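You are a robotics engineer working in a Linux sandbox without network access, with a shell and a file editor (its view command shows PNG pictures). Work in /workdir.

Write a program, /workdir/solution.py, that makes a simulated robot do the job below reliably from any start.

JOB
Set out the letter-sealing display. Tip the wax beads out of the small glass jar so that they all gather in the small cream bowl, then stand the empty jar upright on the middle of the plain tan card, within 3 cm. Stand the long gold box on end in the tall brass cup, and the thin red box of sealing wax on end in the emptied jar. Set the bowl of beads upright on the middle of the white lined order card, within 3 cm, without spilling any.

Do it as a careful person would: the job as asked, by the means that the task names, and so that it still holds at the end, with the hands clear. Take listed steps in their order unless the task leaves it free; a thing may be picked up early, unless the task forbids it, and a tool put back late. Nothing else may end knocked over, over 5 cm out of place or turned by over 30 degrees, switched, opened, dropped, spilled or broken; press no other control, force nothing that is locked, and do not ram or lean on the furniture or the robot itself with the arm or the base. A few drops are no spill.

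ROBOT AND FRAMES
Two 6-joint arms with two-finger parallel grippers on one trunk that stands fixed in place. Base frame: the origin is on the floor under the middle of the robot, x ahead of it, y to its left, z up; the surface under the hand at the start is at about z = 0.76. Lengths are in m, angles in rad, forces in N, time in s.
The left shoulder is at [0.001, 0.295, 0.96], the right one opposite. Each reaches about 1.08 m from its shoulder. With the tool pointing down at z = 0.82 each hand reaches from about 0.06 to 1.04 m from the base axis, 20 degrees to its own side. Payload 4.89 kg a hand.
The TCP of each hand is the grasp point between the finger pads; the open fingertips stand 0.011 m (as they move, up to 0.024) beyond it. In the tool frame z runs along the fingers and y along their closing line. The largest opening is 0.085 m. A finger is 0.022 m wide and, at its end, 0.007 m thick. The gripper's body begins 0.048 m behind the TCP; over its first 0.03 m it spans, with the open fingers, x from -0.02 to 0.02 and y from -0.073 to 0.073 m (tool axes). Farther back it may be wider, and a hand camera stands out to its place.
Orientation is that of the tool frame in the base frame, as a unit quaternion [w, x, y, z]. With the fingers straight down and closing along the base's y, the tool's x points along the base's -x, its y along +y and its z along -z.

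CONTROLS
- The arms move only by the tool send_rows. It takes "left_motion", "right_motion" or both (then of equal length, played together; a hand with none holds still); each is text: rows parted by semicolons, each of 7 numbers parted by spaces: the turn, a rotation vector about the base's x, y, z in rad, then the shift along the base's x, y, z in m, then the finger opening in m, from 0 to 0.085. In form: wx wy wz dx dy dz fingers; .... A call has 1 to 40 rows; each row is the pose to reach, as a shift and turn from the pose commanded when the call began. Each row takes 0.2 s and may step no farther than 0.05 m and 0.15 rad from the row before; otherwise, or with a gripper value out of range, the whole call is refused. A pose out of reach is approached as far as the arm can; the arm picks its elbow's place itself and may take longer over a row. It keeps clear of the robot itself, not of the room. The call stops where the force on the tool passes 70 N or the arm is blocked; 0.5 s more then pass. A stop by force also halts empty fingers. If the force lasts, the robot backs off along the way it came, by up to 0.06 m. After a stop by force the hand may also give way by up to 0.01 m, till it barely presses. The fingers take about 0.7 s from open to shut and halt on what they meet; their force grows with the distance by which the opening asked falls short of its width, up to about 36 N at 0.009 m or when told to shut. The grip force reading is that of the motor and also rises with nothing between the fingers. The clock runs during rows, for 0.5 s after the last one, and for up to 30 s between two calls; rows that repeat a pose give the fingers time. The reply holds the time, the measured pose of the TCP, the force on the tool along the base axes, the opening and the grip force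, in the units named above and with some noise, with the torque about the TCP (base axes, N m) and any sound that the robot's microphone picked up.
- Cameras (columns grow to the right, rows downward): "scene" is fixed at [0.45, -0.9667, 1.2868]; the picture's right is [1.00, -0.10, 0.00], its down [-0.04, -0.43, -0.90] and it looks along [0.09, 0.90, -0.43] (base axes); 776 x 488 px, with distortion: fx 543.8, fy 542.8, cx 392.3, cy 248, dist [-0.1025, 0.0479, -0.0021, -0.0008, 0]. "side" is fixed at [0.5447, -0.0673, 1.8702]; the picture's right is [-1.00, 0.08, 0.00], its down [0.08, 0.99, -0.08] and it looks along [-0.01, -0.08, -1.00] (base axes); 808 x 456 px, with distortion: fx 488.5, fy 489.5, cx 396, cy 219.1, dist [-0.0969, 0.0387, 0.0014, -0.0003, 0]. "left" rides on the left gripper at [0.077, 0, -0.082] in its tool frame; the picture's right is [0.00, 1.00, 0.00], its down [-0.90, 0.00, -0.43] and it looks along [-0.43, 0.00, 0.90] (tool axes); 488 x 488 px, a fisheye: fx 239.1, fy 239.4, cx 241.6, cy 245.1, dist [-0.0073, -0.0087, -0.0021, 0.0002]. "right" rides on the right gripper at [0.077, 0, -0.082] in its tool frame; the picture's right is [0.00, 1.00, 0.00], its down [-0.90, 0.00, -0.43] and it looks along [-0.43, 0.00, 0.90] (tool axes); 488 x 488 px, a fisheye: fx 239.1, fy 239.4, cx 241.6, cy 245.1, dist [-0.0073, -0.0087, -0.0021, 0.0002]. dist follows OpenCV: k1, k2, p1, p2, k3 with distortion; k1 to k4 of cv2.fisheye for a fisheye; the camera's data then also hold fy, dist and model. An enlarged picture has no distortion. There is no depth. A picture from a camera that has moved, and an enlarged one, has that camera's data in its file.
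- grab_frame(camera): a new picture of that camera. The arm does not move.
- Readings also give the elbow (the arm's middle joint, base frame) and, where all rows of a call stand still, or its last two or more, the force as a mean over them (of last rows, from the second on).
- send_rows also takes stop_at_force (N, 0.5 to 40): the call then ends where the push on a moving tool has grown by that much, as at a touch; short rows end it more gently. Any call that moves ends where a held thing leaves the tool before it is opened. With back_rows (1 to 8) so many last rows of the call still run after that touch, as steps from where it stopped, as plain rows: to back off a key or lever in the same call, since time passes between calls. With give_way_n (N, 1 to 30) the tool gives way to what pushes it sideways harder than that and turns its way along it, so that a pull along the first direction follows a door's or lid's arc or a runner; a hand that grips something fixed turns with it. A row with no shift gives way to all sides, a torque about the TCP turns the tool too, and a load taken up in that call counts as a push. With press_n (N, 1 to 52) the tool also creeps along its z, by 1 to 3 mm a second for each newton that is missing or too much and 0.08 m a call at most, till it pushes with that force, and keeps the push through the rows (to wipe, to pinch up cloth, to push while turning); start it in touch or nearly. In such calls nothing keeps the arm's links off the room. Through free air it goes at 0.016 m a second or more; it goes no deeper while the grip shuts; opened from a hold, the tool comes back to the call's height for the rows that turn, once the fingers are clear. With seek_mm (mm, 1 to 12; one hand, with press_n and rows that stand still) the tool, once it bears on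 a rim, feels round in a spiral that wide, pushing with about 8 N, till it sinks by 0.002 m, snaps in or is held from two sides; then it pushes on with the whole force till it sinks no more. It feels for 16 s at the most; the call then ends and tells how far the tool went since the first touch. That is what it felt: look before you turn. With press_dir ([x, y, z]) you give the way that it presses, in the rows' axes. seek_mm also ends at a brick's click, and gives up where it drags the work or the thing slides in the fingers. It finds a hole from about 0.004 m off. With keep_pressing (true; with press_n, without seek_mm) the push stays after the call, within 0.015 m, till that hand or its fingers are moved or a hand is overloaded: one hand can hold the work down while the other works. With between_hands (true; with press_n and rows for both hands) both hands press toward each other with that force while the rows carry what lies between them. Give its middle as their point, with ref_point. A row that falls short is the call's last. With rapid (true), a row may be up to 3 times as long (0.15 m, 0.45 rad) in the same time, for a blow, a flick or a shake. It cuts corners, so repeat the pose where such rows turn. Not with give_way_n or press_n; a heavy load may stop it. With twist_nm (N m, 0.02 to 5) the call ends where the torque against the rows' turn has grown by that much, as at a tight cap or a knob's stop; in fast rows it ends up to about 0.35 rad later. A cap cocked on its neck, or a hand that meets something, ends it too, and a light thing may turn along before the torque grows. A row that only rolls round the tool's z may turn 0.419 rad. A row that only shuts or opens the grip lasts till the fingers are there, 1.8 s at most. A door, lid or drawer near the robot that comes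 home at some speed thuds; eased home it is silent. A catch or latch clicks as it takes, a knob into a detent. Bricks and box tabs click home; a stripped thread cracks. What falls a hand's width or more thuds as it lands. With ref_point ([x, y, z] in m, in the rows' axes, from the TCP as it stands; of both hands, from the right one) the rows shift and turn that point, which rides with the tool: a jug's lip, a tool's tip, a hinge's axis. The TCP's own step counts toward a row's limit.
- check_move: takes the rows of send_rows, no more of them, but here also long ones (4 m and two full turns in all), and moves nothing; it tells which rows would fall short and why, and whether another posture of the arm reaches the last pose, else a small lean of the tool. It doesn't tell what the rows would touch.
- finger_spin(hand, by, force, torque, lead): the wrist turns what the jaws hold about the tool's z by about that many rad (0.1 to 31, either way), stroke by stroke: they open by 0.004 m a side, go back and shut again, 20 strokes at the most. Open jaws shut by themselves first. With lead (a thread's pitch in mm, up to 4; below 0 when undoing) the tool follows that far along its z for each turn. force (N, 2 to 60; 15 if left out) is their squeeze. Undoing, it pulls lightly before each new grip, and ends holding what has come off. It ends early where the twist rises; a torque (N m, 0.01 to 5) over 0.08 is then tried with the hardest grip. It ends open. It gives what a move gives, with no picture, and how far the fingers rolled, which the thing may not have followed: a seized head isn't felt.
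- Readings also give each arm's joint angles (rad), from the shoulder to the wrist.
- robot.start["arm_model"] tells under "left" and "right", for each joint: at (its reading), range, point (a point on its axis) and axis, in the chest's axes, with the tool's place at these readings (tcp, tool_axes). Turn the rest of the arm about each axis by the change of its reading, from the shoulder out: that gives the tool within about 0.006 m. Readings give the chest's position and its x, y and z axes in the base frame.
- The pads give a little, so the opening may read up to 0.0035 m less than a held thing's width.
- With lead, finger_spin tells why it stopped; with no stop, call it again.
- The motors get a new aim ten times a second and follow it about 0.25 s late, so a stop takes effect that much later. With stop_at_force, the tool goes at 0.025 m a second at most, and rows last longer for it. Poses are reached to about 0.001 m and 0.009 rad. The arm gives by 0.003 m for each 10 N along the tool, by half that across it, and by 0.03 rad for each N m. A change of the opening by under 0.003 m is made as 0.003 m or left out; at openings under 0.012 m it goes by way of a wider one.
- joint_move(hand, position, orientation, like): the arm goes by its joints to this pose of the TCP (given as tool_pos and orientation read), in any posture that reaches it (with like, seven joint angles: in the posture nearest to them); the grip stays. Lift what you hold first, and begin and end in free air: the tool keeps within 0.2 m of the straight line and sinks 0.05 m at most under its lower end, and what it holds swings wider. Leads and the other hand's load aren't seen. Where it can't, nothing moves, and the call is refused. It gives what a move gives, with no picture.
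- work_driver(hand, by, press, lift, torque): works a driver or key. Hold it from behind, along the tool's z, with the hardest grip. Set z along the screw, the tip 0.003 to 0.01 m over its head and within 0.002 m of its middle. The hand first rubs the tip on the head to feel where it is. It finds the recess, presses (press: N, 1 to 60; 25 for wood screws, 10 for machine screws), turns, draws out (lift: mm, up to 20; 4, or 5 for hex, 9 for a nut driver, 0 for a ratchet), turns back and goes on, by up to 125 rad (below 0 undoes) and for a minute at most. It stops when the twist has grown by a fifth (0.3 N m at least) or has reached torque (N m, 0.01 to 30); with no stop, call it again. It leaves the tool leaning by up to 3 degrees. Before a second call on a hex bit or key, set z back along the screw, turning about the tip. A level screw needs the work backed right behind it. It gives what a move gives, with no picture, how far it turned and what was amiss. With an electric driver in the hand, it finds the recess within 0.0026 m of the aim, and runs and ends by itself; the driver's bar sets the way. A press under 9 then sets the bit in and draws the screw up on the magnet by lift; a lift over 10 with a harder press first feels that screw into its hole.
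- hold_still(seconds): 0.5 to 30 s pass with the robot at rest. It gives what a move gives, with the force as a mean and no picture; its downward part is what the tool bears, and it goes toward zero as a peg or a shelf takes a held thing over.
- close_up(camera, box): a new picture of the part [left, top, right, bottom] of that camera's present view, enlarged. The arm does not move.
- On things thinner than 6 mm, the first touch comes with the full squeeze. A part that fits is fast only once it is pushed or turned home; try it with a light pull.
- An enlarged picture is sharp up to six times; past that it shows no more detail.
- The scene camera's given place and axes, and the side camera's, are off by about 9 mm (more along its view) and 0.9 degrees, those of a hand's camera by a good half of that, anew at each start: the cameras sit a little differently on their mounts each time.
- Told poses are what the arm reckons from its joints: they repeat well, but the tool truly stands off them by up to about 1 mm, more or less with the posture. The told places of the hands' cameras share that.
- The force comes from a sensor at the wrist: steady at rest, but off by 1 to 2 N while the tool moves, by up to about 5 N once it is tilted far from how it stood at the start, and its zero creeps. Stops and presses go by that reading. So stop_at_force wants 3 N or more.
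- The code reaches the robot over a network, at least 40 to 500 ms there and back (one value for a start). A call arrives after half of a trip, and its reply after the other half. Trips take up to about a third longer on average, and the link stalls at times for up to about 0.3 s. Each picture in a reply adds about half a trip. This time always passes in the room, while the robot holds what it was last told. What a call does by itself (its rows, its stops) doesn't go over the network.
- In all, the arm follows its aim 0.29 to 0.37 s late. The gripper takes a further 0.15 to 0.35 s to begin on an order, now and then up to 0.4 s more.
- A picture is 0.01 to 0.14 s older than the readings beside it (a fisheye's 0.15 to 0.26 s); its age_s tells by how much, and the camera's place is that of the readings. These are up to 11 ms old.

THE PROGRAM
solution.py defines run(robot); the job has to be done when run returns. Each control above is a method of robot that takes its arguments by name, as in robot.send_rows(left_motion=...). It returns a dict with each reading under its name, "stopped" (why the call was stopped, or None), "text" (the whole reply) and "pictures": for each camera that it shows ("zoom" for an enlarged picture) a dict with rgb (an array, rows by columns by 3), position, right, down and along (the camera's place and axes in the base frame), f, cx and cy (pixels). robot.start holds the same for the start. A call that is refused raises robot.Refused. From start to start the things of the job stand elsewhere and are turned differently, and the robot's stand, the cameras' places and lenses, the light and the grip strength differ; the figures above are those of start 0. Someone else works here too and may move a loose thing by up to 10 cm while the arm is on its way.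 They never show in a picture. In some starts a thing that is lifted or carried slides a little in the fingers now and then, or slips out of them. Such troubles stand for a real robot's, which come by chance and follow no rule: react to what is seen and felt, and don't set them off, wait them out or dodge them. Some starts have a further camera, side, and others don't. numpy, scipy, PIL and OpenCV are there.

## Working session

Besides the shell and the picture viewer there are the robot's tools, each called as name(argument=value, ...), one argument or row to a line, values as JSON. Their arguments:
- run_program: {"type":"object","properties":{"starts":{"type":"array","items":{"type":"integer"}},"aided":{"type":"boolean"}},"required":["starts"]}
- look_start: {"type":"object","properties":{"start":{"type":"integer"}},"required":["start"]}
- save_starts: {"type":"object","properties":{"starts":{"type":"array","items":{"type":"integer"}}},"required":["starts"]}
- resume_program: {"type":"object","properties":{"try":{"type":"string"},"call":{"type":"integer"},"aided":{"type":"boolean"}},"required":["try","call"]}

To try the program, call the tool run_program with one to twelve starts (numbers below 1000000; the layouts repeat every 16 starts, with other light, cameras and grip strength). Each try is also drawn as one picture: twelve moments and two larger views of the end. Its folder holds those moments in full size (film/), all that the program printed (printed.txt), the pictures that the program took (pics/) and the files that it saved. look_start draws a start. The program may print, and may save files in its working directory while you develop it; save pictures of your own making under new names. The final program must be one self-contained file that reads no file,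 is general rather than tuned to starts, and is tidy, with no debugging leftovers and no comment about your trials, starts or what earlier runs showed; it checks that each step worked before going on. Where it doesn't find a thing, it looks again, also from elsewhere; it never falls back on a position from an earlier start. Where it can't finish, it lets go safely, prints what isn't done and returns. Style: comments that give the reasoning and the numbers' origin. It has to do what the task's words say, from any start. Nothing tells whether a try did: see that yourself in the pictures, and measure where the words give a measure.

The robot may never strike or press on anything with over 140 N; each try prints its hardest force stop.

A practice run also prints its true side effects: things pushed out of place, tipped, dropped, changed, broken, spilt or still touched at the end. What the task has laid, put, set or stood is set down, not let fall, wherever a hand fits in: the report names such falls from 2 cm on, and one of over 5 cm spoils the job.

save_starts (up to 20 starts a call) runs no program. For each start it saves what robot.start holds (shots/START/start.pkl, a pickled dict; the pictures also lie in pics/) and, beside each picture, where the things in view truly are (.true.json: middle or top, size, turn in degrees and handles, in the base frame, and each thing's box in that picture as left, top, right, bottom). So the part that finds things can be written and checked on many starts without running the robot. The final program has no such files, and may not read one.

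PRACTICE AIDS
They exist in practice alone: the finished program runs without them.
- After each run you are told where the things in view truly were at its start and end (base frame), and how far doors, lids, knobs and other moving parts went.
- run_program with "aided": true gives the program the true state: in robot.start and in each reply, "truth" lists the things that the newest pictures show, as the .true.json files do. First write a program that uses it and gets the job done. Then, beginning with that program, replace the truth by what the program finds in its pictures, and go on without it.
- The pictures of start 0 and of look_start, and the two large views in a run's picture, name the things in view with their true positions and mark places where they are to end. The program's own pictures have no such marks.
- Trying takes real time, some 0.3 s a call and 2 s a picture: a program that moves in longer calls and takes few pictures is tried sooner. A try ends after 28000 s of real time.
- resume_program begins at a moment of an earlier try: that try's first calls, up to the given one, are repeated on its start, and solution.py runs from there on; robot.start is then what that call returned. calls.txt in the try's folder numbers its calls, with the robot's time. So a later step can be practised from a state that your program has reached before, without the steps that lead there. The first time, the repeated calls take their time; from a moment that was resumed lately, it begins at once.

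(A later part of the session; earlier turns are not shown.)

```bash
cd /workdir && cat dev/p0_head.py dev/p2_view.py
```

```text
from collections import Counter
from itertools import combinations, product

import numpy as np
import cv2
from scipy.optimize import least_squares
from scipy.spatial.transform import Rotation

TABLE = 0.76
UP = np.array([0.0, 0.0, 1.0])
OPEN = 0.085
rad = np.radians
norm = np.linalg.norm


class Trouble(Exception):
    """A step did not work out; the message says what was seen or felt."""


def turn(vector):
    return Rotation.from_rotvec(vector).as_matrix()


def turn_of(matrix):
    return Rotation.from_matrix(matrix).as_rotvec()


def cross(a, b):
    """For single vectors; many times quicker than numpy's."""
    return np.array([a[1] * b[2] - a[2] * b[1], a[2] * b[0] - a[0] * b[2], a[0] * b[1] - a[1] * b[0]])


def level(heading):
    return np.array([np.cos(heading), np.sin(heading), 0.0])


def leaning(heading, lean, camera_up):
    """Tool axes with a level closing line and fingers `lean` off plumb, toward `heading`."""
    z = np.sin(lean) * level(heading) - np.cos(lean) * UP
    y = level(heading + np.pi / 2) * (-1 if camera_up else 1)
    return np.column_stack([cross(y, z), y, z])


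# ---------------------------------------------------------------- the hand's shape

def tip_reach(opening):
    """How far the fingertips stand beyond the TCP: they swing on a 57.5 mm link (11 to 24 mm)."""
    return np.sqrt(0.0575 ** 2 - (opening / 2 - 0.0055) ** 2) - 0.033


def hand_balls(opening):
    """The gripper as balls (x, y, z, radius) in the tool frame, from its stated sizes and pictures."""
    tip, half = tip_reach(opening), opening / 2
    pad = [(x, 0.0035, s, 0.0035) for x in (-0.0075, 0, 0.0075) for s in np.arange(0.0035, 0.035, 0.007)]
    # From 6.5 mm above the tip a bracket, 7 mm thick, backs the pad; it ends in the pins of the linkage.
    bracket = [(x, 0.0105, s, 0.0035) for x in (-0.0035, 0.0035) for s in np.arange(0.01, 0.04, 0.007)]
    pins = [(x, y, s, 0.006) for x in (-0.008, 0, 0.008) for y, s in ((0.007, 0.045), (0.016, 0.048), (0.025, 0.051))]
    side = [(x, half + y, tip - s, radius) for x, y, s, radius in pad + bracket + pins]
    side += [(0, half / 2 + 0.038, -0.052, 0.015), (0, half / 2 + 0.012, -0.05, 0.018), (0, 0.048, -0.08, 0.021)]
    middle = [(0, 0, -0.082, 0.03), (0, 0, -0.118, 0.04), (0, 0, -0.155, 0.04), (0, 0, -0.195, 0.045),
              (-0.04, 0, -0.103, 0.024), (0.08, 0, -0.102, 0.022)]
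    return np.array(side + [(x, -y, z, r) for x, y, z, r in side] + middle)


def placed(balls, p, R):
    return np.column_stack([balls[:, :3] @ R.T + p, balls[:, 3]])


# ---------------------------------------------------------------- pictures

def camera_pose(picture):
    u, _, vt = np.linalg.svd(np.column_stack([picture["right"], picture["down"], picture["along"]]))
    return np.array(picture["position"], float), u @ vt


class View:
    """One picture of a hand's camera: a fisheye picture, or a close-up, which has no distortion."""

    def __init__(self, picture, camera_in_tool, mount, opening):
        self.rgb = picture["rgb"].astype(np.float32)
        self.told = camera_pose(picture)
        self.tool_axes = self.told[1] @ camera_in_tool[1].T
        self.tool_at = self.told[0] - self.tool_axes @ camera_in_tool[0]
        self.focal = np.array([picture["f"], picture.get("fy", picture["f"])])
        self.middle = np.array([picture["cx"], picture["cy"]])
        self.bend = picture.get("dist")
        self.hand = hand_balls(opening)[:-1]
        self.set_mount(mount)
        self.mask()

    def set_mount(self, mount):
        """Correct the told pose by a turn and a shift in the camera's own axes."""
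        self.R = self.told[1] @ turn(mount[:3])
        self.eye = self.told[0] + self.told[1] @ mount[3:]

    def mask(self):
        """Mark the pixels that show the room: not the lens's rim or the gripper."""
        rows, columns = self.rgb.shape[:2]
        off_middle = np.hypot(*np.meshgrid(np.arange(columns) - columns / 2, np.arange(rows) - rows / 2))
        self.free = np.float32(off_middle < (np.inf if self.bend is None else 0.485 * columns))
        self.hide(placed(self.hand, self.tool_at, self.tool_axes))

    def hide(self, balls):
        """Leave out the pixels that show these balls, and 2 mm around them."""
        rows, columns = self.free.shape
        rays = self.own_ray(np.dstack(np.meshgrid(np.arange(0.5, columns, 2), np.arange(0.5, rows, 2))))
        middles = (balls[:, :3] - self.eye) @ self.R
        edge = np.sqrt(np.maximum(norm(middles, axis=1) ** 2 - (balls[:, 3] + 0.002) ** 2, 0))
        free = np.float32(np.all(rays @ middles.T < edge, axis=-1))
        self.free *= cv2.resize(free, (columns, rows), interpolation=cv2.INTER_NEAREST)

    def stretch(self, angle):
        if self.bend is None:
            return np.tan(angle) / angle
        a2, k = angle * angle, self.bend
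        return 1 + a2 * (k[0] + a2 * (k[1] + a2 * (k[2] + a2 * k[3])))

    def pixel(self, points):
        q = (points - self.eye) @ self.R
        out = np.hypot(q[..., 0], q[..., 1]) + 1e-12
        angle = np.minimum(np.arctan2(out, q[..., 2]), 1.5)
        return q[..., :2] * (angle * self.stretch(angle) / out)[..., None] * self.focal + self.middle

    def own_ray(self, pixels):
        m = (np.asarray(pixels, float) - self.middle) / self.focal
        out = np.hypot(m[..., 0], m[..., 1]) + 1e-12
        angle = np.arctan(out)
        for _ in range(0 if self.bend is None else 6):
            angle = out / self.stretch(angle)
        return np.concatenate([m * (np.sin(angle) / out)[..., None], np.cos(angle)[..., None]], -1)

    def at_pixels(self, pixels, blur=0.0):
        """Colours at a 2-d array of pixel places, and whether each shows the room."""
        image = cv2.GaussianBlur(self.rgb, (0, 0), blur) if blur > 0.3 else self.rgb
        u, v = (np.ascontiguousarray(pixels[..., k], np.float32) for k in (0, 1))
        return cv2.remap(image, u, v, cv2.INTER_LINEAR), cv2.remap(self.free, u, v, cv2.INTER_LINEAR) > 0.99

    def colours(self, points):
        return self.at_pixels(self.pixel(points))

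    def plan(self, grid, z):
        """The picture redrawn from straight above, true to scale for whatever lies at height z."""
        coarse = np.dstack([grid.coarse, np.full(grid.coarse.shape[:2], z)])
        pixels = cv2.resize(self.pixel(coarse).astype(np.float32), grid.shape[::-1])
        rgb, free = self.at_pixels(pixels, 0.4 * grid.cell * self.focal[0] / max(self.eye[2] - z, 0.08))
        free[:3], free[-3:], free[:, :3], free[:, -3:] = False, False, False, False
        return rgb, free


class Grid:
    """Square cells on the table; rows run along x, columns along y."""

    def __init__(self, low, high, cell):
        self.cell = cell
        blocks = np.ceil((np.array(high) - low) / (4 * cell)).astype(int)
        self.shape = tuple(4 * blocks)
        lay = lambda n, size: np.dstack(np.meshgrid(*[low[k] + (np.arange(n[k]) + 0.5) * size for k in (0, 1)],
                                                    indexing="ij"))
        self.xy, self.coarse = lay(self.shape, cell), lay(blocks, 4 * cell)

    def distance(self, place):
        return np.hypot(self.xy[..., 0] - place[0], self.xy[..., 1] - place[1]).astype(np.float32)


def calibrate(views):
    """Find how a hand's camera really sits: rays to the same mark in two pictures have to meet."""
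    sift, marks, pairs = cv2.SIFT_create(contrastThreshold=0.015), [], []
    for view in views:
        room = cv2.erode(view.free, np.ones((21, 21))).astype(np.uint8)
        keys, looks = sift.detectAndCompute(view.rgb.mean(2).astype(np.uint8), room)
        if len(keys) < 10:
            raise Trouble("a hand's camera shows nothing to go by")
        # OpenCV's SIFT reports places a quarter pixel too far right and down.
        marks.append((view.own_ray(np.array([k.pt for k in keys]) - 0.25), np.sqrt(looks / looks.sum(1)[:, None])))
    for i, j in combinations(range(len(views)), 2):
        alike = marks[i][1] @ marks[j][1].T
        best = alike.argmax(1)
        gaps = 1 + np.partition(-alike, 1, axis=1)[:, :2]
        good = (alike.argmax(0)[best] == np.arange(len(best))) & (gaps[:, 0] < 0.72 * gaps[:, 1])
        pairs += [(i, j, *marks[i][0][k], *marks[j][0][best[k]]) for k in np.nonzero(good)[0]]
    pairs = np.array(pairs)
    first, second = pairs[:, :2].T.astype(int)

    def misses(mount):
        for view in views:
            view.set_mount(mount)
        axes, eyes = np.array([v.R for v in views]), np.array([v.eye for v in views])
        a = np.einsum("nij,nj->ni", axes[first], pairs[:, 2:5])
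        b = np.einsum("nij,nj->ni", axes[second], pairs[:, 5:8])
        base, n = eyes[second] - eyes[first], np.cross(a, b)
        size = norm(n, axis=1) + 1e-9
        along_a, along_b = ((np.cross(base, ray) * n).sum(1) / size ** 2 for ray in (b, a))
        return (base * n).sum(1) / size / np.hypot(along_a, along_b), eyes[first, 2] + along_a * a[:, 2]

    # A match is good to about half a pixel (0.002 rad); mounts are off by up to about 0.02 rad and 0.02 m.
    mount = np.zeros(6)
    for limit in (0.06, 0.015, 0.006, 0.004):
        miss, height = misses(mount)
        kept = (abs(miss) < limit) & (abs(height - TABLE - 0.1) < 0.15)
        if kept.sum() < 100:
            raise Trouble("too few marks to calibrate a hand's camera")
        mount = least_squares(lambda m: np.concatenate([misses(m)[0][kept] / 0.002, m / 0.03]), mount,
                              loss="soft_l1", f_scale=limit / 0.008, x_scale=0.01).x
    for view in views:
        view.set_mount(mount)
        view.mask()
    return mount


def outside(across, along):
    """Signed distance to a corner, from the signed distances to its two faces."""
    return np.hypot(np.maximum(across, 0), np.maximum(along, 0)) + np.minimum(np.maximum(across, along), 0)


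class Relief:
    """What stands on the table besides the job's things: each cell at the height where all views agree."""

    grid = Grid((0.16, -0.56), (1.12, 0.56), 0.0025)
    heights = np.arange(TABLE, TABLE + 0.18, 0.005)

    def __init__(self, views, things):
        self.layer, self.sure = self.sweep(views)
        self.leave_out(things)

    def leave_out(self, things):
        """Take these things out of the relief: they are known better by their outlines, and they move."""
        layer, sure = self.layer, self.sure
        points = np.dstack([self.grid.xy, self.heights[layer]])
        for thing in things:
            around, over = thing.beside(points), points[..., 2] - thing.top[2]
            if thing.kind.round:
                sure &= (around > 0.012) | ((around > 0) & (over > 0.02))
            elif thing.kind.solid:
                sure &= (around > 0.008) | ((around > -0.003) & (over > 0.008))
        # Chance matches are single cells, or specks of about a square centimetre thrice as high as all around them.
        shifts = list(product(range(-3, 4), repeat=2))
        sure = sure & (sum(np.roll(sure, s, (0, 1)) & (abs(np.roll(layer, s, (0, 1)) - layer) <= 1) for s in shifts) >= 7)
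        company = [cv2.boxFilter(np.float32(sure & (3 * layer > k)), -1, (25, 25), normalize=False)
                   for k in range(len(self.heights))]
        sure &= np.take_along_axis(np.array(company), layer[None], 0)[0] >= 24
        way_to = lambda cells: cv2.distanceTransform((~cells).astype(np.uint8), cv2.DIST_L2, 5).clip(0, 200)
        solid = [sure & (layer >= k) for k in range(len(self.heights))]
        # The matching window, which reaches two cells to each side, draws every outline that much too fat.
        self.flat = (np.dstack([way_to(cells) - way_to(~cells) for cells in solid]) + 1.8) * self.grid.cell

    def cells(self, places):
        index = np.rint((places - self.grid.xy[0, 0]) / self.grid.cell).astype(int)
        return tuple(np.clip(index[..., k], 0, self.grid.shape[k] - 1) for k in (0, 1))

    def sweep(self, views):
        """For each cell the index of its best height, and whether something is sure to be there."""
        grid, heights = self.grid, self.heights
        mean = lambda image: cv2.blur(image, (5, 5))
        near = [grid.distance(view.eye) < 0.33 for view in views]
        agree = []
        for z in heights:
            total, squares, count = (np.zeros(grid.shape, np.float32) for _ in range(3))
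            for view, close in zip(views, near):
                rgb, free = view.plan(grid, z)
                seen = close & (cv2.erode(free.astype(np.uint8), np.ones((7, 7))) > 0)
                grey = np.sqrt(0.5 * (rgb[..., 0] + rgb[..., 1]))
                detail = grey - mean(grey)
                detail *= seen / np.sqrt(np.abs(mean(detail * detail)) + 0.15 ** 2)
                total, squares, count = total + detail, squares + detail * detail, count + seen
            # Mean correlation over all pairs of views; few views agree by chance, so they count for less.
            agree.append((total * total - squares) / (count * (count - 1) + 10))
        scores = np.array([mean(layer) for layer in agree])
        layer, best = scores.argmax(0), scores.max(0)
        # Near the cameras the views overlap less and chance matches are more common.
        least = np.interp(heights[layer], (TABLE + 0.11, TABLE + 0.17), (0.23, 0.36))
        sure = (best > least) & (np.take_along_axis(np.array(agree), layer[None], 0)[0] > least) & (layer >= 2)
        # A ghost is made of edges that lie elsewhere: along its lines of sight there is a better match.
        points = np.column_stack([grid.xy[sure], heights[layer[sure]]])
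        votes, voters = 0, 0
        for view, close in zip(views, near):
            along = (heights - view.eye[2]) / (points[:, 2:] - view.eye[2])
            rows, columns = self.cells(view.eye[:2] + along[..., None] * (points[:, None, :2] - view.eye[:2]))
            rival = scores[np.arange(len(heights)), rows, columns].max(1)
            voter = close[sure] & view.colours(points[None])[1][0]
            votes, voters = votes + (voter & (rival < best[sure] + 0.03)), voters + voter
        sure[sure] = (votes >= 3) & (2 * votes > voters)
        return layer, sure

    def gap(self, points):
        return outside(self.flat[self.cells(points[..., :2])], points[..., 2:] - self.heights).min(-1)
```

```bash
cd /workdir && cat dev/p3_find.py
```

```text
# ---------------------------------------------------------------- finding things

class Kind:
    """What a thing looks like from above: the outline of its top, that top's height and its colour.

    size is (radius,) for a rim or (length, width) for a flat top. A thin rim shows as a bright line,
    any other outline as the edge of a bright or a dark patch. tint holds the least red level and the ranges
    of green/red and of blue/green, wide enough for the cameras' casts.
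    """

    def __init__(self, name, size, height, tint, edge="bright", inked=False, border=0.0):
        self.name, self.size, self.height, self.tint = name, size, height, tint
        self.inked, self.border = inked, border
        self.thin, self.sign = edge == "line", -1 if edge == "dark" else 1
        self.round, self.solid = len(size) == 1, height > 0.005
        if self.round:
            self.normals = np.array([level(a) for a in np.linspace(0, 2 * np.pi, 96, endpoint=False)])
            self.outline = size[0] * self.normals
            self.sides = np.arange(96) // 24
        else:
            rows = []
            for side in range(4):
                out, along = level(side * np.pi / 2), level((side + 1) * np.pi / 2)
                half = size[1 - side % 2] / 2 - 0.002
                rows += [(*(out * size[side % 2] / 2 + along * s), *out, side)
                         for s in np.linspace(-half, half, int(8 + 2 * half / 0.005))]
            self.outline, self.normals, self.sides = np.split(np.array(rows), [3, 6], axis=1)
            self.sides = self.sides.ravel()
        # A vessel's colour is read near its rim, clear of what it may hold.
        scales = (0.78, 0.84, 0.9) if self.round else (0.15, 0.3, 0.45, 0.6, 0.72)
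        self.inside = np.array([self.outline * scale for scale in scales])

    def tinted(self, rgb):
        """0 to 1: how well each colour suits this thing."""
        least, green, blue = self.tint
        r, g, b = (rgb[..., k] + 1 for k in range(3))
        within = lambda x, span: np.clip(1 - np.maximum(span[0] - x, x - span[1]) / 0.07, 0, 1)
        return np.clip((r - 0.7 * least) / (0.3 * least), 0, 1) * within(g / r, green) * within(b / g, blue)


GOLD, RED = (110, (0.67, 0.88), (0.42, 0.63)), (70, (0.2, 0.5), (0.55, 1.05))
JAR = Kind("glass jar", (0.0305,), 0.085, (1, (0.0, 1.1), (0.6, 1.15)), edge="line")
# Through the mouth of the empty jar, its foot shows as a second ring.
EMPTY_JAR = Kind(JAR.name, JAR.size, JAR.height, JAR.tint, edge="line")
EMPTY_JAR.outline = np.vstack([JAR.outline, 0.0295 * JAR.normals - 0.083 * UP])
EMPTY_JAR.normals = np.vstack([JAR.normals, JAR.normals])
BOWL = Kind("cream bowl", (0.0555,), 0.049, (120, (0.76, 1.02), (0.68, 0.98)))
CUP = Kind("brass cup", (0.0426,), 0.099, (25, (0.42, 0.68), (0.0, 0.42)), edge="line")
TAN_CARD = Kind("tan card", (0.127, 0.076), 0.001, (150, (0.74, 1.0), (0.64, 0.87)))
ORDER_CARD = Kind("order card", (0.148, 0.105), 0.001, (170, (0.88, 1.1), (0.9, 1.08)), inked=True)
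# A box may lie on either of its long faces.
GOLD_BOX = [Kind("gold box", (0.1, a), b, GOLD) for a, b in ((0.038, 0.031), (0.031, 0.038))]
RED_BOX = [Kind("red box", (0.108, a), b, RED, border=0.0019) for a, b in ((0.014, 0.046), (0.046, 0.014))]
# What shows of a box that stands in its vessel.
ENDS = {"gold box": Kind("gold box", (0.038, 0.031), 0.104, (80, (0.6, 0.88), (0.38, 0.65))),
        "red box": Kind("red box", (0.046, 0.014), 0.112, (50, (0.3, 0.68), (0.55, 1.05)), edge="dark")}


class Thing:
    """A kind at a pose: `top` is the middle of its outline, `axes` are its length, width and up."""

    def __init__(self, kind, top, axes=np.eye(3)):
        self.kind, self.top, self.axes = kind, np.array(top, float), axes

    def world(self, points):
        return points @ self.axes.T + self.top

    def moved(self, shift, spin=np.zeros(3)):
        return Thing(self.kind, self.top + shift, turn(spin) @ self.axes)

    def swung(self, pivot, spin):
        lever = self.top - pivot
        return self.moved(turn(spin) @ lever - lever, spin)

    def grounded(self):
        """The same thing, let down on the table."""
        middle = self.top - self.kind.height / 2 * self.axes[:, 2]
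        yaw = np.arctan2(-self.axes[0, 1], self.axes[1, 1])
        return Thing(self.kind, [*middle[:2], TABLE + self.kind.height], turn(yaw * UP))

    def carried(self, p, R):
        """From the tool frame to the base frame, with the tool at (p, R)."""
        return Thing(self.kind, R @ self.top + p, R @ self.axes)

    def in_hand(self, p, R):
        return self.carried(-R.T @ p, R.T)

    def apart(self, other):
        """The most that a point of the outline lies off the other one's, whichever way round."""
        gaps = norm(self.world(self.kind.outline)[:, None] - other.world(other.kind.outline), axis=-1)
        ends = abs(self.axes[:, 0] @ other.axes[:, 1]) * self.kind.size[0] / 2
        coarse = gaps.min(1).max() - 0.003
        return max(norm(self.top - other.top), coarse, 0 if self.kind.round else ends)

    def tool_pose(self, load):
        """Where the tool has to be for its load to lie here."""
        R = self.axes @ load.axes.T
        return self.top - R @ load.top, R

    def balls(self, spacing=0.008, radius=0.003):
        """Balls on its outside, at most `spacing` apart."""
        kind = self.kind
        span = lambda size: np.linspace(-size / 2, size / 2, int(size / spacing) + 2)
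        depths = span(kind.height) + kind.height / 2
        if kind.round:
            ring = kind.outline[::max(1, int(spacing * 15 / kind.size[0]))]
            # The bowl is close to a half ball, the other vessels are cylinders.
            scales = np.sqrt(1 - (depths / 0.056) ** 2) if kind is BOWL else np.ones(len(depths))
            points = np.vstack([ring * scale - depth * UP for depth, scale in zip(depths, scales)])
        else:
            points = np.stack(np.meshgrid(span(kind.size[0]), span(kind.size[1]), -depths), -1).reshape(-1, 3)
        return np.column_stack([self.world(points), np.full(len(points), radius)])

    def beside(self, points):
        """How far points lie outside its outline, seen along its up axis."""
        own = abs((points - self.top) @ self.axes)
        if self.kind.round:
            return np.hypot(own[..., 0], own[..., 1]) - self.kind.size[0]
        return outside(own[..., 0] - self.kind.size[0] / 2, own[..., 1] - self.kind.size[1] / 2)

    def gap(self, points):
        half = self.kind.height / 2
        return outside(self.beside(points), abs((points - self.top) @ self.axes[:, 2] + half) - half)


def brightness(rgb):
    """Red and green tell all these things from the table; the root evens out bright and dim light."""
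    return np.sqrt(0.6 * rgb[..., 0] + 0.4 * rgb[..., 1] + 4)


def edge_fields(kind, grey):
    """Unit-size edge directions, and the weights with which an outline of given normals reads them."""
    grey = cv2.GaussianBlur(grey, (0, 0), 0.8)
    slope = lambda image, axis: np.gradient(image, axis=axis)
    gx, gy = slope(grey, 0), slope(grey, 1)
    if kind.thin:
        fields = -np.dstack([slope(gx, 0), np.sqrt(2, dtype=np.float32) * slope(gx, 1), slope(gy, 1)])
        return fields / np.sqrt((fields ** 2).sum(2, keepdims=True) + 0.1 ** 2)
    fields = -kind.sign * np.dstack([gx, gy])
    return fields / np.sqrt((fields ** 2).sum(2, keepdims=True) + 0.3 ** 2)


def candidates(kind, views, grid, count):
    """The places where a kind's outline and colour best match the views, all redrawn at its height."""
    z = TABLE + kind.height
    total, weight = 0, 0
    for view in views:
        rgb, free = view.plan(grid, z)
        # A view counts less the more it looks from the side, where a thing's flanks blur its outline.
        share = cv2.erode(free.astype(np.float32), np.ones((5, 5))) / (
            1 + (grid.distance(view.eye) / (0.7 * float(view.eye[2] - z))) ** 4)
        total = total + np.dstack([edge_fields(kind, brightness(rgb)), kind.tinted(rgb)]) * share[..., None]
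        weight = weight + share
    layers = cv2.split((total / (weight + 0.03)[..., None]).astype(np.float32))
    reach = int(norm(kind.outline, axis=1).max() / grid.cell) + 2

    def summed(layer, points, values):
        kernel = np.zeros((2 * reach + 1,) * 2, np.float32)
        np.add.at(kernel, tuple(np.rint(points[:, :2] / grid.cell).astype(int).T + reach), values / len(points))
        return cv2.filter2D(layer, -1, kernel, borderType=cv2.BORDER_CONSTANT)

    best, yaws = np.full(grid.shape, -9.0), np.zeros(grid.shape)
    for yaw in [0.0] if kind.round else rad(np.arange(0, 180, 4)):
        R = turn(yaw * UP)
        nx, ny = (kind.normals @ R.T).T[:2]
        reads = [nx * nx, np.sqrt(2) * nx * ny, ny * ny] if kind.thin else [nx, ny]
        score = sum(summed(layer, kind.outline @ R.T, read) for layer, read in zip(layers, reads))
        score += 0.4 * summed(layers[-1], kind.inside.reshape(-1, 3) @ R.T, 1.0)
        yaws[score > best], best = yaw, np.maximum(score, best)
    found = []
    for _ in range(count):
        cell = np.unravel_index(best.argmax(), grid.shape)
        found.append(Thing(kind, [*grid.xy[cell], z], turn(yaws[cell] * UP)))
        best[grid.distance(grid.xy[cell]) < 0.015] = -9
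    return found


def edges(thing, view, reach):
    """Search across the outline for its edge: its pixels and normals, and where it is in view and clear."""
    kind, step = thing.kind, 0.00025
    points, normals = thing.world(kind.outline), kind.normals @ thing.axes.T
    width = max(norm(thing.top - view.eye) / view.focal[0], 0.0005)
    gap = int(round((max(1.5 * width, 0.002 if kind is CUP else 0.003) if kind.thin else 1.3 * width) / step))
    count = int(reach / step)
    offsets = np.arange(-count - gap, count + gap + 1) * step
    rgb, free = view.colours(points[:, None] + offsets[:, None] * normals[:, None])
    rgb = cv2.GaussianBlur(np.dstack([brightness(rgb), np.sqrt(rgb + 4)]), (0, 0), sigmaX=0.5 * width / step, sigmaY=0.5)
    inner, here, outer = rgb[:, :-2 * gap], rgb[:, gap:-gap], rgb[:, 2 * gap:]
    if kind.thin:
        # Over a glaring card a glass rim only stands out in blue; against white paper the cup's is just a step.
        answer = (here - 0.5 * (inner + outer) - 0.25 * abs(inner - outer))[..., [0, 3]].mean(-1)
        if kind is CUP:
            answer = np.maximum(answer, 0.2 * (outer - inner)[..., 0])
    else:
        # Against glare or white paper the step goes the other way, or is one of colour; it counts for half.
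        answer = np.maximum(kind.sign * (inner - outer)[..., 0], 0.5 * abs(inner - outer).max(-1))
    offsets = offsets[gap:-gap]
    pick = (answer * (1 - 0.4 * (offsets / reach) ** 2)).argmax(1)
    peak = answer[np.arange(len(points)), pick]
    # The middle of the peak, to less than a step.
    near = np.clip(answer - 0.7 * peak[:, None], 1e-9, None) * (abs(offsets - offsets[pick, None]) < 0.0015)
    spots = points + ((near @ offsets) / near.sum(1))[:, None] * normals
    pixels = view.pixel(spots)
    tangent = view.pixel(spots + 0.001 * np.cross(thing.axes[:, 2], normals)) - pixels
    across = tangent[:, ::-1] * [1, -1] / norm(tangent, axis=1, keepdims=True)
    seen = free.all(1)
    return pixels, across, seen, seen & (peak > (0.15 if kind.thin else 0.5))


# A freedom is a shift and a turn, of the size by which a fit may well be off at its start.
ON_TABLE = np.diag([0.004, 0.004, 0, 0, 0, 0.07])[[0, 1, 5]]
SURE, CERTAIN = 0.72, 0.87


def fit(thing, view, freedoms=ON_TABLE, reaches=(0.005, 0.0025, 0.002)):
    """Pull the outline onto the edges in a view; also tells which points are in view, and which on an edge."""
    kind, x = thing.kind, np.zeros(len(freedoms))
    metres = norm(thing.top - view.eye) / view.focal[0]
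    at = lambda x: thing.moved(*np.split(x @ freedoms, 2))
    for reach in reaches:
        pixels, across, seen, sharp = edges(at(x), view, reach)
        misses = lambda x: ((view.pixel(at(x).world(kind.outline)) - pixels) * across).sum(1) * metres
        slopes = np.column_stack([misses(x + 0.1 * unit) - misses(x) for unit in np.eye(len(x))]) / 0.1
        for _ in range(5):
            # Edges share their errors with their neighbours, so each counts as good to only 2 mm.
            weights = sharp / (1 + (4 * misses(x) / reach) ** 2) / 0.002 ** 2
            x = x - np.linalg.solve(slopes.T * weights @ slopes + np.eye(len(x)), slopes.T * weights @ misses(x) + x)
    # Bright things bloom by about a pixel; the bowl is hand-made and a millimetre out of round.
    return at(x), seen, sharp & (abs(misses(x)) < 0.0008 + 0.6 * metres + (0.001 if kind is BOWL else 0))


def shares(kind, seen, hit):
    """For each side or quarter of an outline that is in view, how much of it lies on an edge."""
    quarters = [kind.sides == k for k in range(4) if seen[kind.sides == k].sum() >= 4]
    return [hit[quarter].sum() / seen[quarter].sum() for quarter in quarters]


def rated(thing, view):
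    """A candidate, fitted to a view and scored from 0 to 1.

    The score is the share of the outline that lies on an edge, with extra weight on its worst quarter,
    lowered where the colours in and around it are wrong.
    """
    kind = thing.kind
    thing, seen, hit = fit(thing, view)
    sides = shares(kind, seen, hit)
    inside, free = view.colours(thing.world(kind.inside))
    if len(sides) < 3 or free.sum() < 20:
        return 0.0, thing
    score = (0.6 * np.mean(sides) + 0.4 * min(sides)) * (0.6 + 0.1 * len(sides))
    score *= min(1.0, 0.4 + seen.mean()) * (0.2 + 0.8 * min(1.0, kind.tinted(inside)[free].mean() / 0.6))
    if not kind.thin:
        # Where the same colour goes on beyond the outline, this is part of something larger.
        beyond = view.colours(thing.world(kind.outline + 0.005 * kind.normals)[None])[0][0]
        alike = norm(beyond / np.median(inside[free], axis=0).clip(20) - 1, axis=1) < 0.35
        score *= 1 - 0.8 * max(0.0, (alike & seen).sum() / seen.sum() - 0.1)
    return score * (inked(thing, view) if kind.inked else 1.0), thing


def track(thing, view):
    """The thing, if a view bears out that it is still where it was; part of its outline is enough for that."""
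    fitted, seen, hit = fit(thing, view)
    #DBG
    track.last = (seen.mean(), hit.sum() / max(seen.sum(), 1), fitted.apart(thing))
    #END
    # The long sides of a box would still fit if it had been moved along them; its ends would not.
    sides = [] if thing.kind.round else shares(thing.kind, seen, hit)
    fits = seen.mean() > 0.3 and hit.sum() > 0.7 * seen.sum() and min(sides, default=1) > 0.4
    return fitted if fits and fitted.apart(thing) < 0.007 else None


def inked(thing, view):
    """1 for a card with rules and writing on it, 0.3 for a blank one."""
    half = np.array(thing.kind.size) / 2 - 0.008
    x, y = np.meshgrid(*[np.arange(-h, h, 0.001) for h in half])
    rgb, free = view.colours(thing.world(np.dstack([x, y, 0 * x])))
    grey = cv2.GaussianBlur(rgb.mean(2), (0, 0), 1.0)
    paper = cv2.morphologyEx(grey, cv2.MORPH_CLOSE, np.ones((11, 11)))
    marks = (grey < 0.95 * paper) & (cv2.erode(free.astype(np.uint8), np.ones((15, 15))) > 0)
    return 0.3 + 0.7 * min(1.0, marks.mean() / 0.01)


def beads(vessel, view):
    """The share of a vessel's floor that red beads cover; one bead is about 2 % of the jar's."""
    x, y = np.meshgrid(*[np.arange(-0.026, 0.0265, 0.001)] * 2)
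    rgb, free = view.colours(np.dstack([x, y, 0 * x]) + [*vessel.top[:2], TABLE + 0.008])
    return np.mean((rgb[..., 1] < 0.55 * rgb[..., 0])[free & (np.hypot(x, y) < 0.026)].tolist() or 0)


def find(kinds, views, near=None, within=0.15):
    """(score, thing) of the best match, on the whole table or near a place."""
    grid = Grid((0.12, -0.62), (1.16, 0.56), 0.002) if near is None else \
        Grid(near[:2] - within - 0.08, near[:2] + within + 0.08, 0.002)
    found = []
    for kind in kinds:
        for thing in candidates(kind, views, grid, 4):
            found.append((0.0, thing))
            if near is None or norm(thing.top[:2] - near[:2]) < within:
                showing = [v for v in views if v.colours(thing.world(kind.outline)[None])[1].mean() > 0.4]
                showing.sort(key=lambda v: norm(v.eye[:2] - thing.top[:2]))
                found += [rated(thing, view) for view in showing[:3]]
    #DBG
    find.all = sorted(found, key=lambda match: -match[0])
    #END
    return max(found, key=lambda match: match[0])


# ---------------------------------------------------------------- how a load lies in the fingers

def stripe(box, view, panel):
    """Measure a held box's upper face in a view: on the red box, the panel inside the gold border.

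    The view is redrawn on the plane of `box`, in which the face, about `panel` wide, need no longer lie.
    Returns the places along that plane where the face comes out of the fingers and where it ends, and
    its widths there; None if no such stripe shows.
    """
    length, width = box.kind.size
    cell, half = width / 140, 105
    along, across = np.arange(-length / 2, length / 2 + 0.025, 0.0004), np.arange(-half, half + 1) * cell
    x, y = np.meshgrid(along, across, indexing="ij")
    rgb, free = view.colours(box.world(np.dstack([x, y, 0 * x])))
    first = np.nonzero(~free[:, 25:-25].all(1) & (along < 0.02))[0].max(initial=0) + 1
    along, rows = along[first:], np.arange(len(along) - first)
    gap = max(2, int(round(1.2 * norm(box.top - view.eye) / view.focal[0] / cell)))
    root = cv2.GaussianBlur(np.sqrt(rgb[first:] + 4), (0, 0), sigmaX=gap / 3, sigmaY=1)
    step = norm(np.roll(root, gap, 1) - np.roll(root, -gap, 1), axis=-1)
    # Sheen changes the colour smoothly, so the face's sides are the first sharp steps out from its middle.
    sides = np.array([step[:, half::-1], step[:, half:]])
    crossed = np.maximum.accumulate(np.pad(sides, ((0, 0), (0, 0), (2 * gap + 1, 0))), axis=2)[..., :half + 1]
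    # Creases in the gold box's foil are steps too, but weaker ones than its sides.
    edge = sides / (sides + 1.5) / (1 + (crossed / np.maximum(2.5, 0 if box.kind.border else sides)) ** 2)
    # Try all pairs of straight sides: the face may be from a third farther off to a fifth nearer.
    ends = np.array(list(product(*[np.arange(least, 1.25, 0.012) for least in (0.68, 0.5)])))
    scale = ends[:, :1] + (ends[:, 1:] - ends[:, :1]) * rows / rows[-1]
    signs, foot, best = np.array([-1, 1])[:, None, None], (view.eye - box.top) @ box.axes[:, 1], -np.inf
    for offset in np.linspace(-0.002, 0.002, 11):
        tried = np.rint((scale * panel / 2 + signs * (offset + foot * (1 - scale))) / cell).astype(int).clip(0, half)
        left, right = edge[0, rows, tried[0]], edge[1, rows, tried[1]]
        runs = np.cumsum(left + right + np.minimum(left, right) - 0.7, axis=1)
        if runs.max() > best:
            k = runs.max(1).argmax()
            best, run, columns = runs.max(), runs[k], tried[:, k]
    # It ends where the sides end and the colour down the middle first jumps; a border makes two jumps in 2 mm.
    middle = np.median(root[:, half - 25:half + 26], axis=1)
    jump = np.pad(norm(middle[4:] - middle[:-4], axis=1), 2)
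    passed = np.maximum.accumulate(np.pad(jump, (9, 0)))[:-9]
    last = np.argmax(run + 30 * jump ** 2 / (jump ** 2 + 1) - 30 * passed ** 2 / (passed ** 2 + 16))
    if last < 30 or run[last] < 0.1 * last:
        return None
    last += np.argmax(jump[last - 9:last + 3] > 0.4 * jump[last]) - 9
    last += np.argmax(np.diff(jump[last:], append=0) < 0)
    # The sides to less than a cell, and the straight lines through them.
    window = (columns[..., None] + np.arange(-gap - 1, gap + 2)).clip(0, half)[:, :last - 5]
    peaks = np.take_along_axis(sides[:, :last - 5], window, 2)
    near = np.clip(peaks - 0.6 * peaks.max(2, keepdims=True), 1e-9, None)
    places = (near * window).sum(2) / near.sum(2)
    trust = np.take_along_axis(edge[:, :last - 5], np.rint(places[..., None]).astype(int), 2)[..., 0]
    miss, widths = places - columns[:, :last - 5], 0
    for side in (0, 1):
        for _ in range(4):
            line = np.polyfit(rows[:last - 5], places[side], 1, w=trust[side] / (1 + (miss[side] / 1.5) ** 2) + 1e-6)
            miss[side] = places[side] - np.polyval(line, rows[:last - 5])
        widths = widths + cell * np.polyval(line, [0, last])
    #DBG
    stripe.last = (rgb[first:], last, run[last] / last, [(-places[0] * cell, trust[0]), (places[1] * cell, trust[1])], across)
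    #END
    return along[[0, last]], widths


def from_stripe(box, view, places, widths, panel):
    """Where a box lies that shows as this stripe: each end is as much farther off as it looks too narrow."""
    near, far = (view.eye + (box.world(np.array([place, 0, 0])) - view.eye) * panel / width
                 for place, width in zip(places, widths))
    side = box.axes[:, 1]
    length = far - near - ((far - near) @ side) * side
    length /= norm(length)
    top = far - (box.kind.size[0] - box.kind.size[1] + panel) / 2 * length
    return Thing(box.kind, top - ((top - box.top) @ side) * side, np.column_stack([length, side, cross(length, side)]))


def settled(vessel, view, empty):
    """A held vessel as a view shows it. It can only have slid, most likely down, and turned between the pads."""
    x, y, z = view.tool_axes.T
    freedoms = np.array([(*0.004 * x, 0, 0, 0), (*0.004 * z, 0, 0, 0), (0, 0, 0, *0.04 * y)])
    rings, fits = Thing(EMPTY_JAR, vessel.top, vessel.axes) if empty else vessel, []
    # The rim alone hardly tells a turn; but a full vessel hangs plumb by its weight.
    for drop, angle in product((0, 0.007, 0.014, 0.021), np.linspace(-0.48, 0.48, 13) if empty else [0]):
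        fitted, seen, hit = fit(rings.swung(view.tool_at, angle * y).moved(-drop * UP), view, freedoms)
        # Of fits that are about as good, the one with the least change wins.
        change = norm(fitted.top - vessel.top) + 0.1 * norm(fitted.axes[:, 2] - vessel.axes[:, 2])
        fits.append((hit.sum() - 500 * change, hit.sum() > max(30, 0.6 * seen.sum()), fitted))
    _, sure, fitted = max(fits, key=lambda found: found[0])
    return Thing(vessel.kind, fitted.top, fitted.axes) if sure else vessel
```

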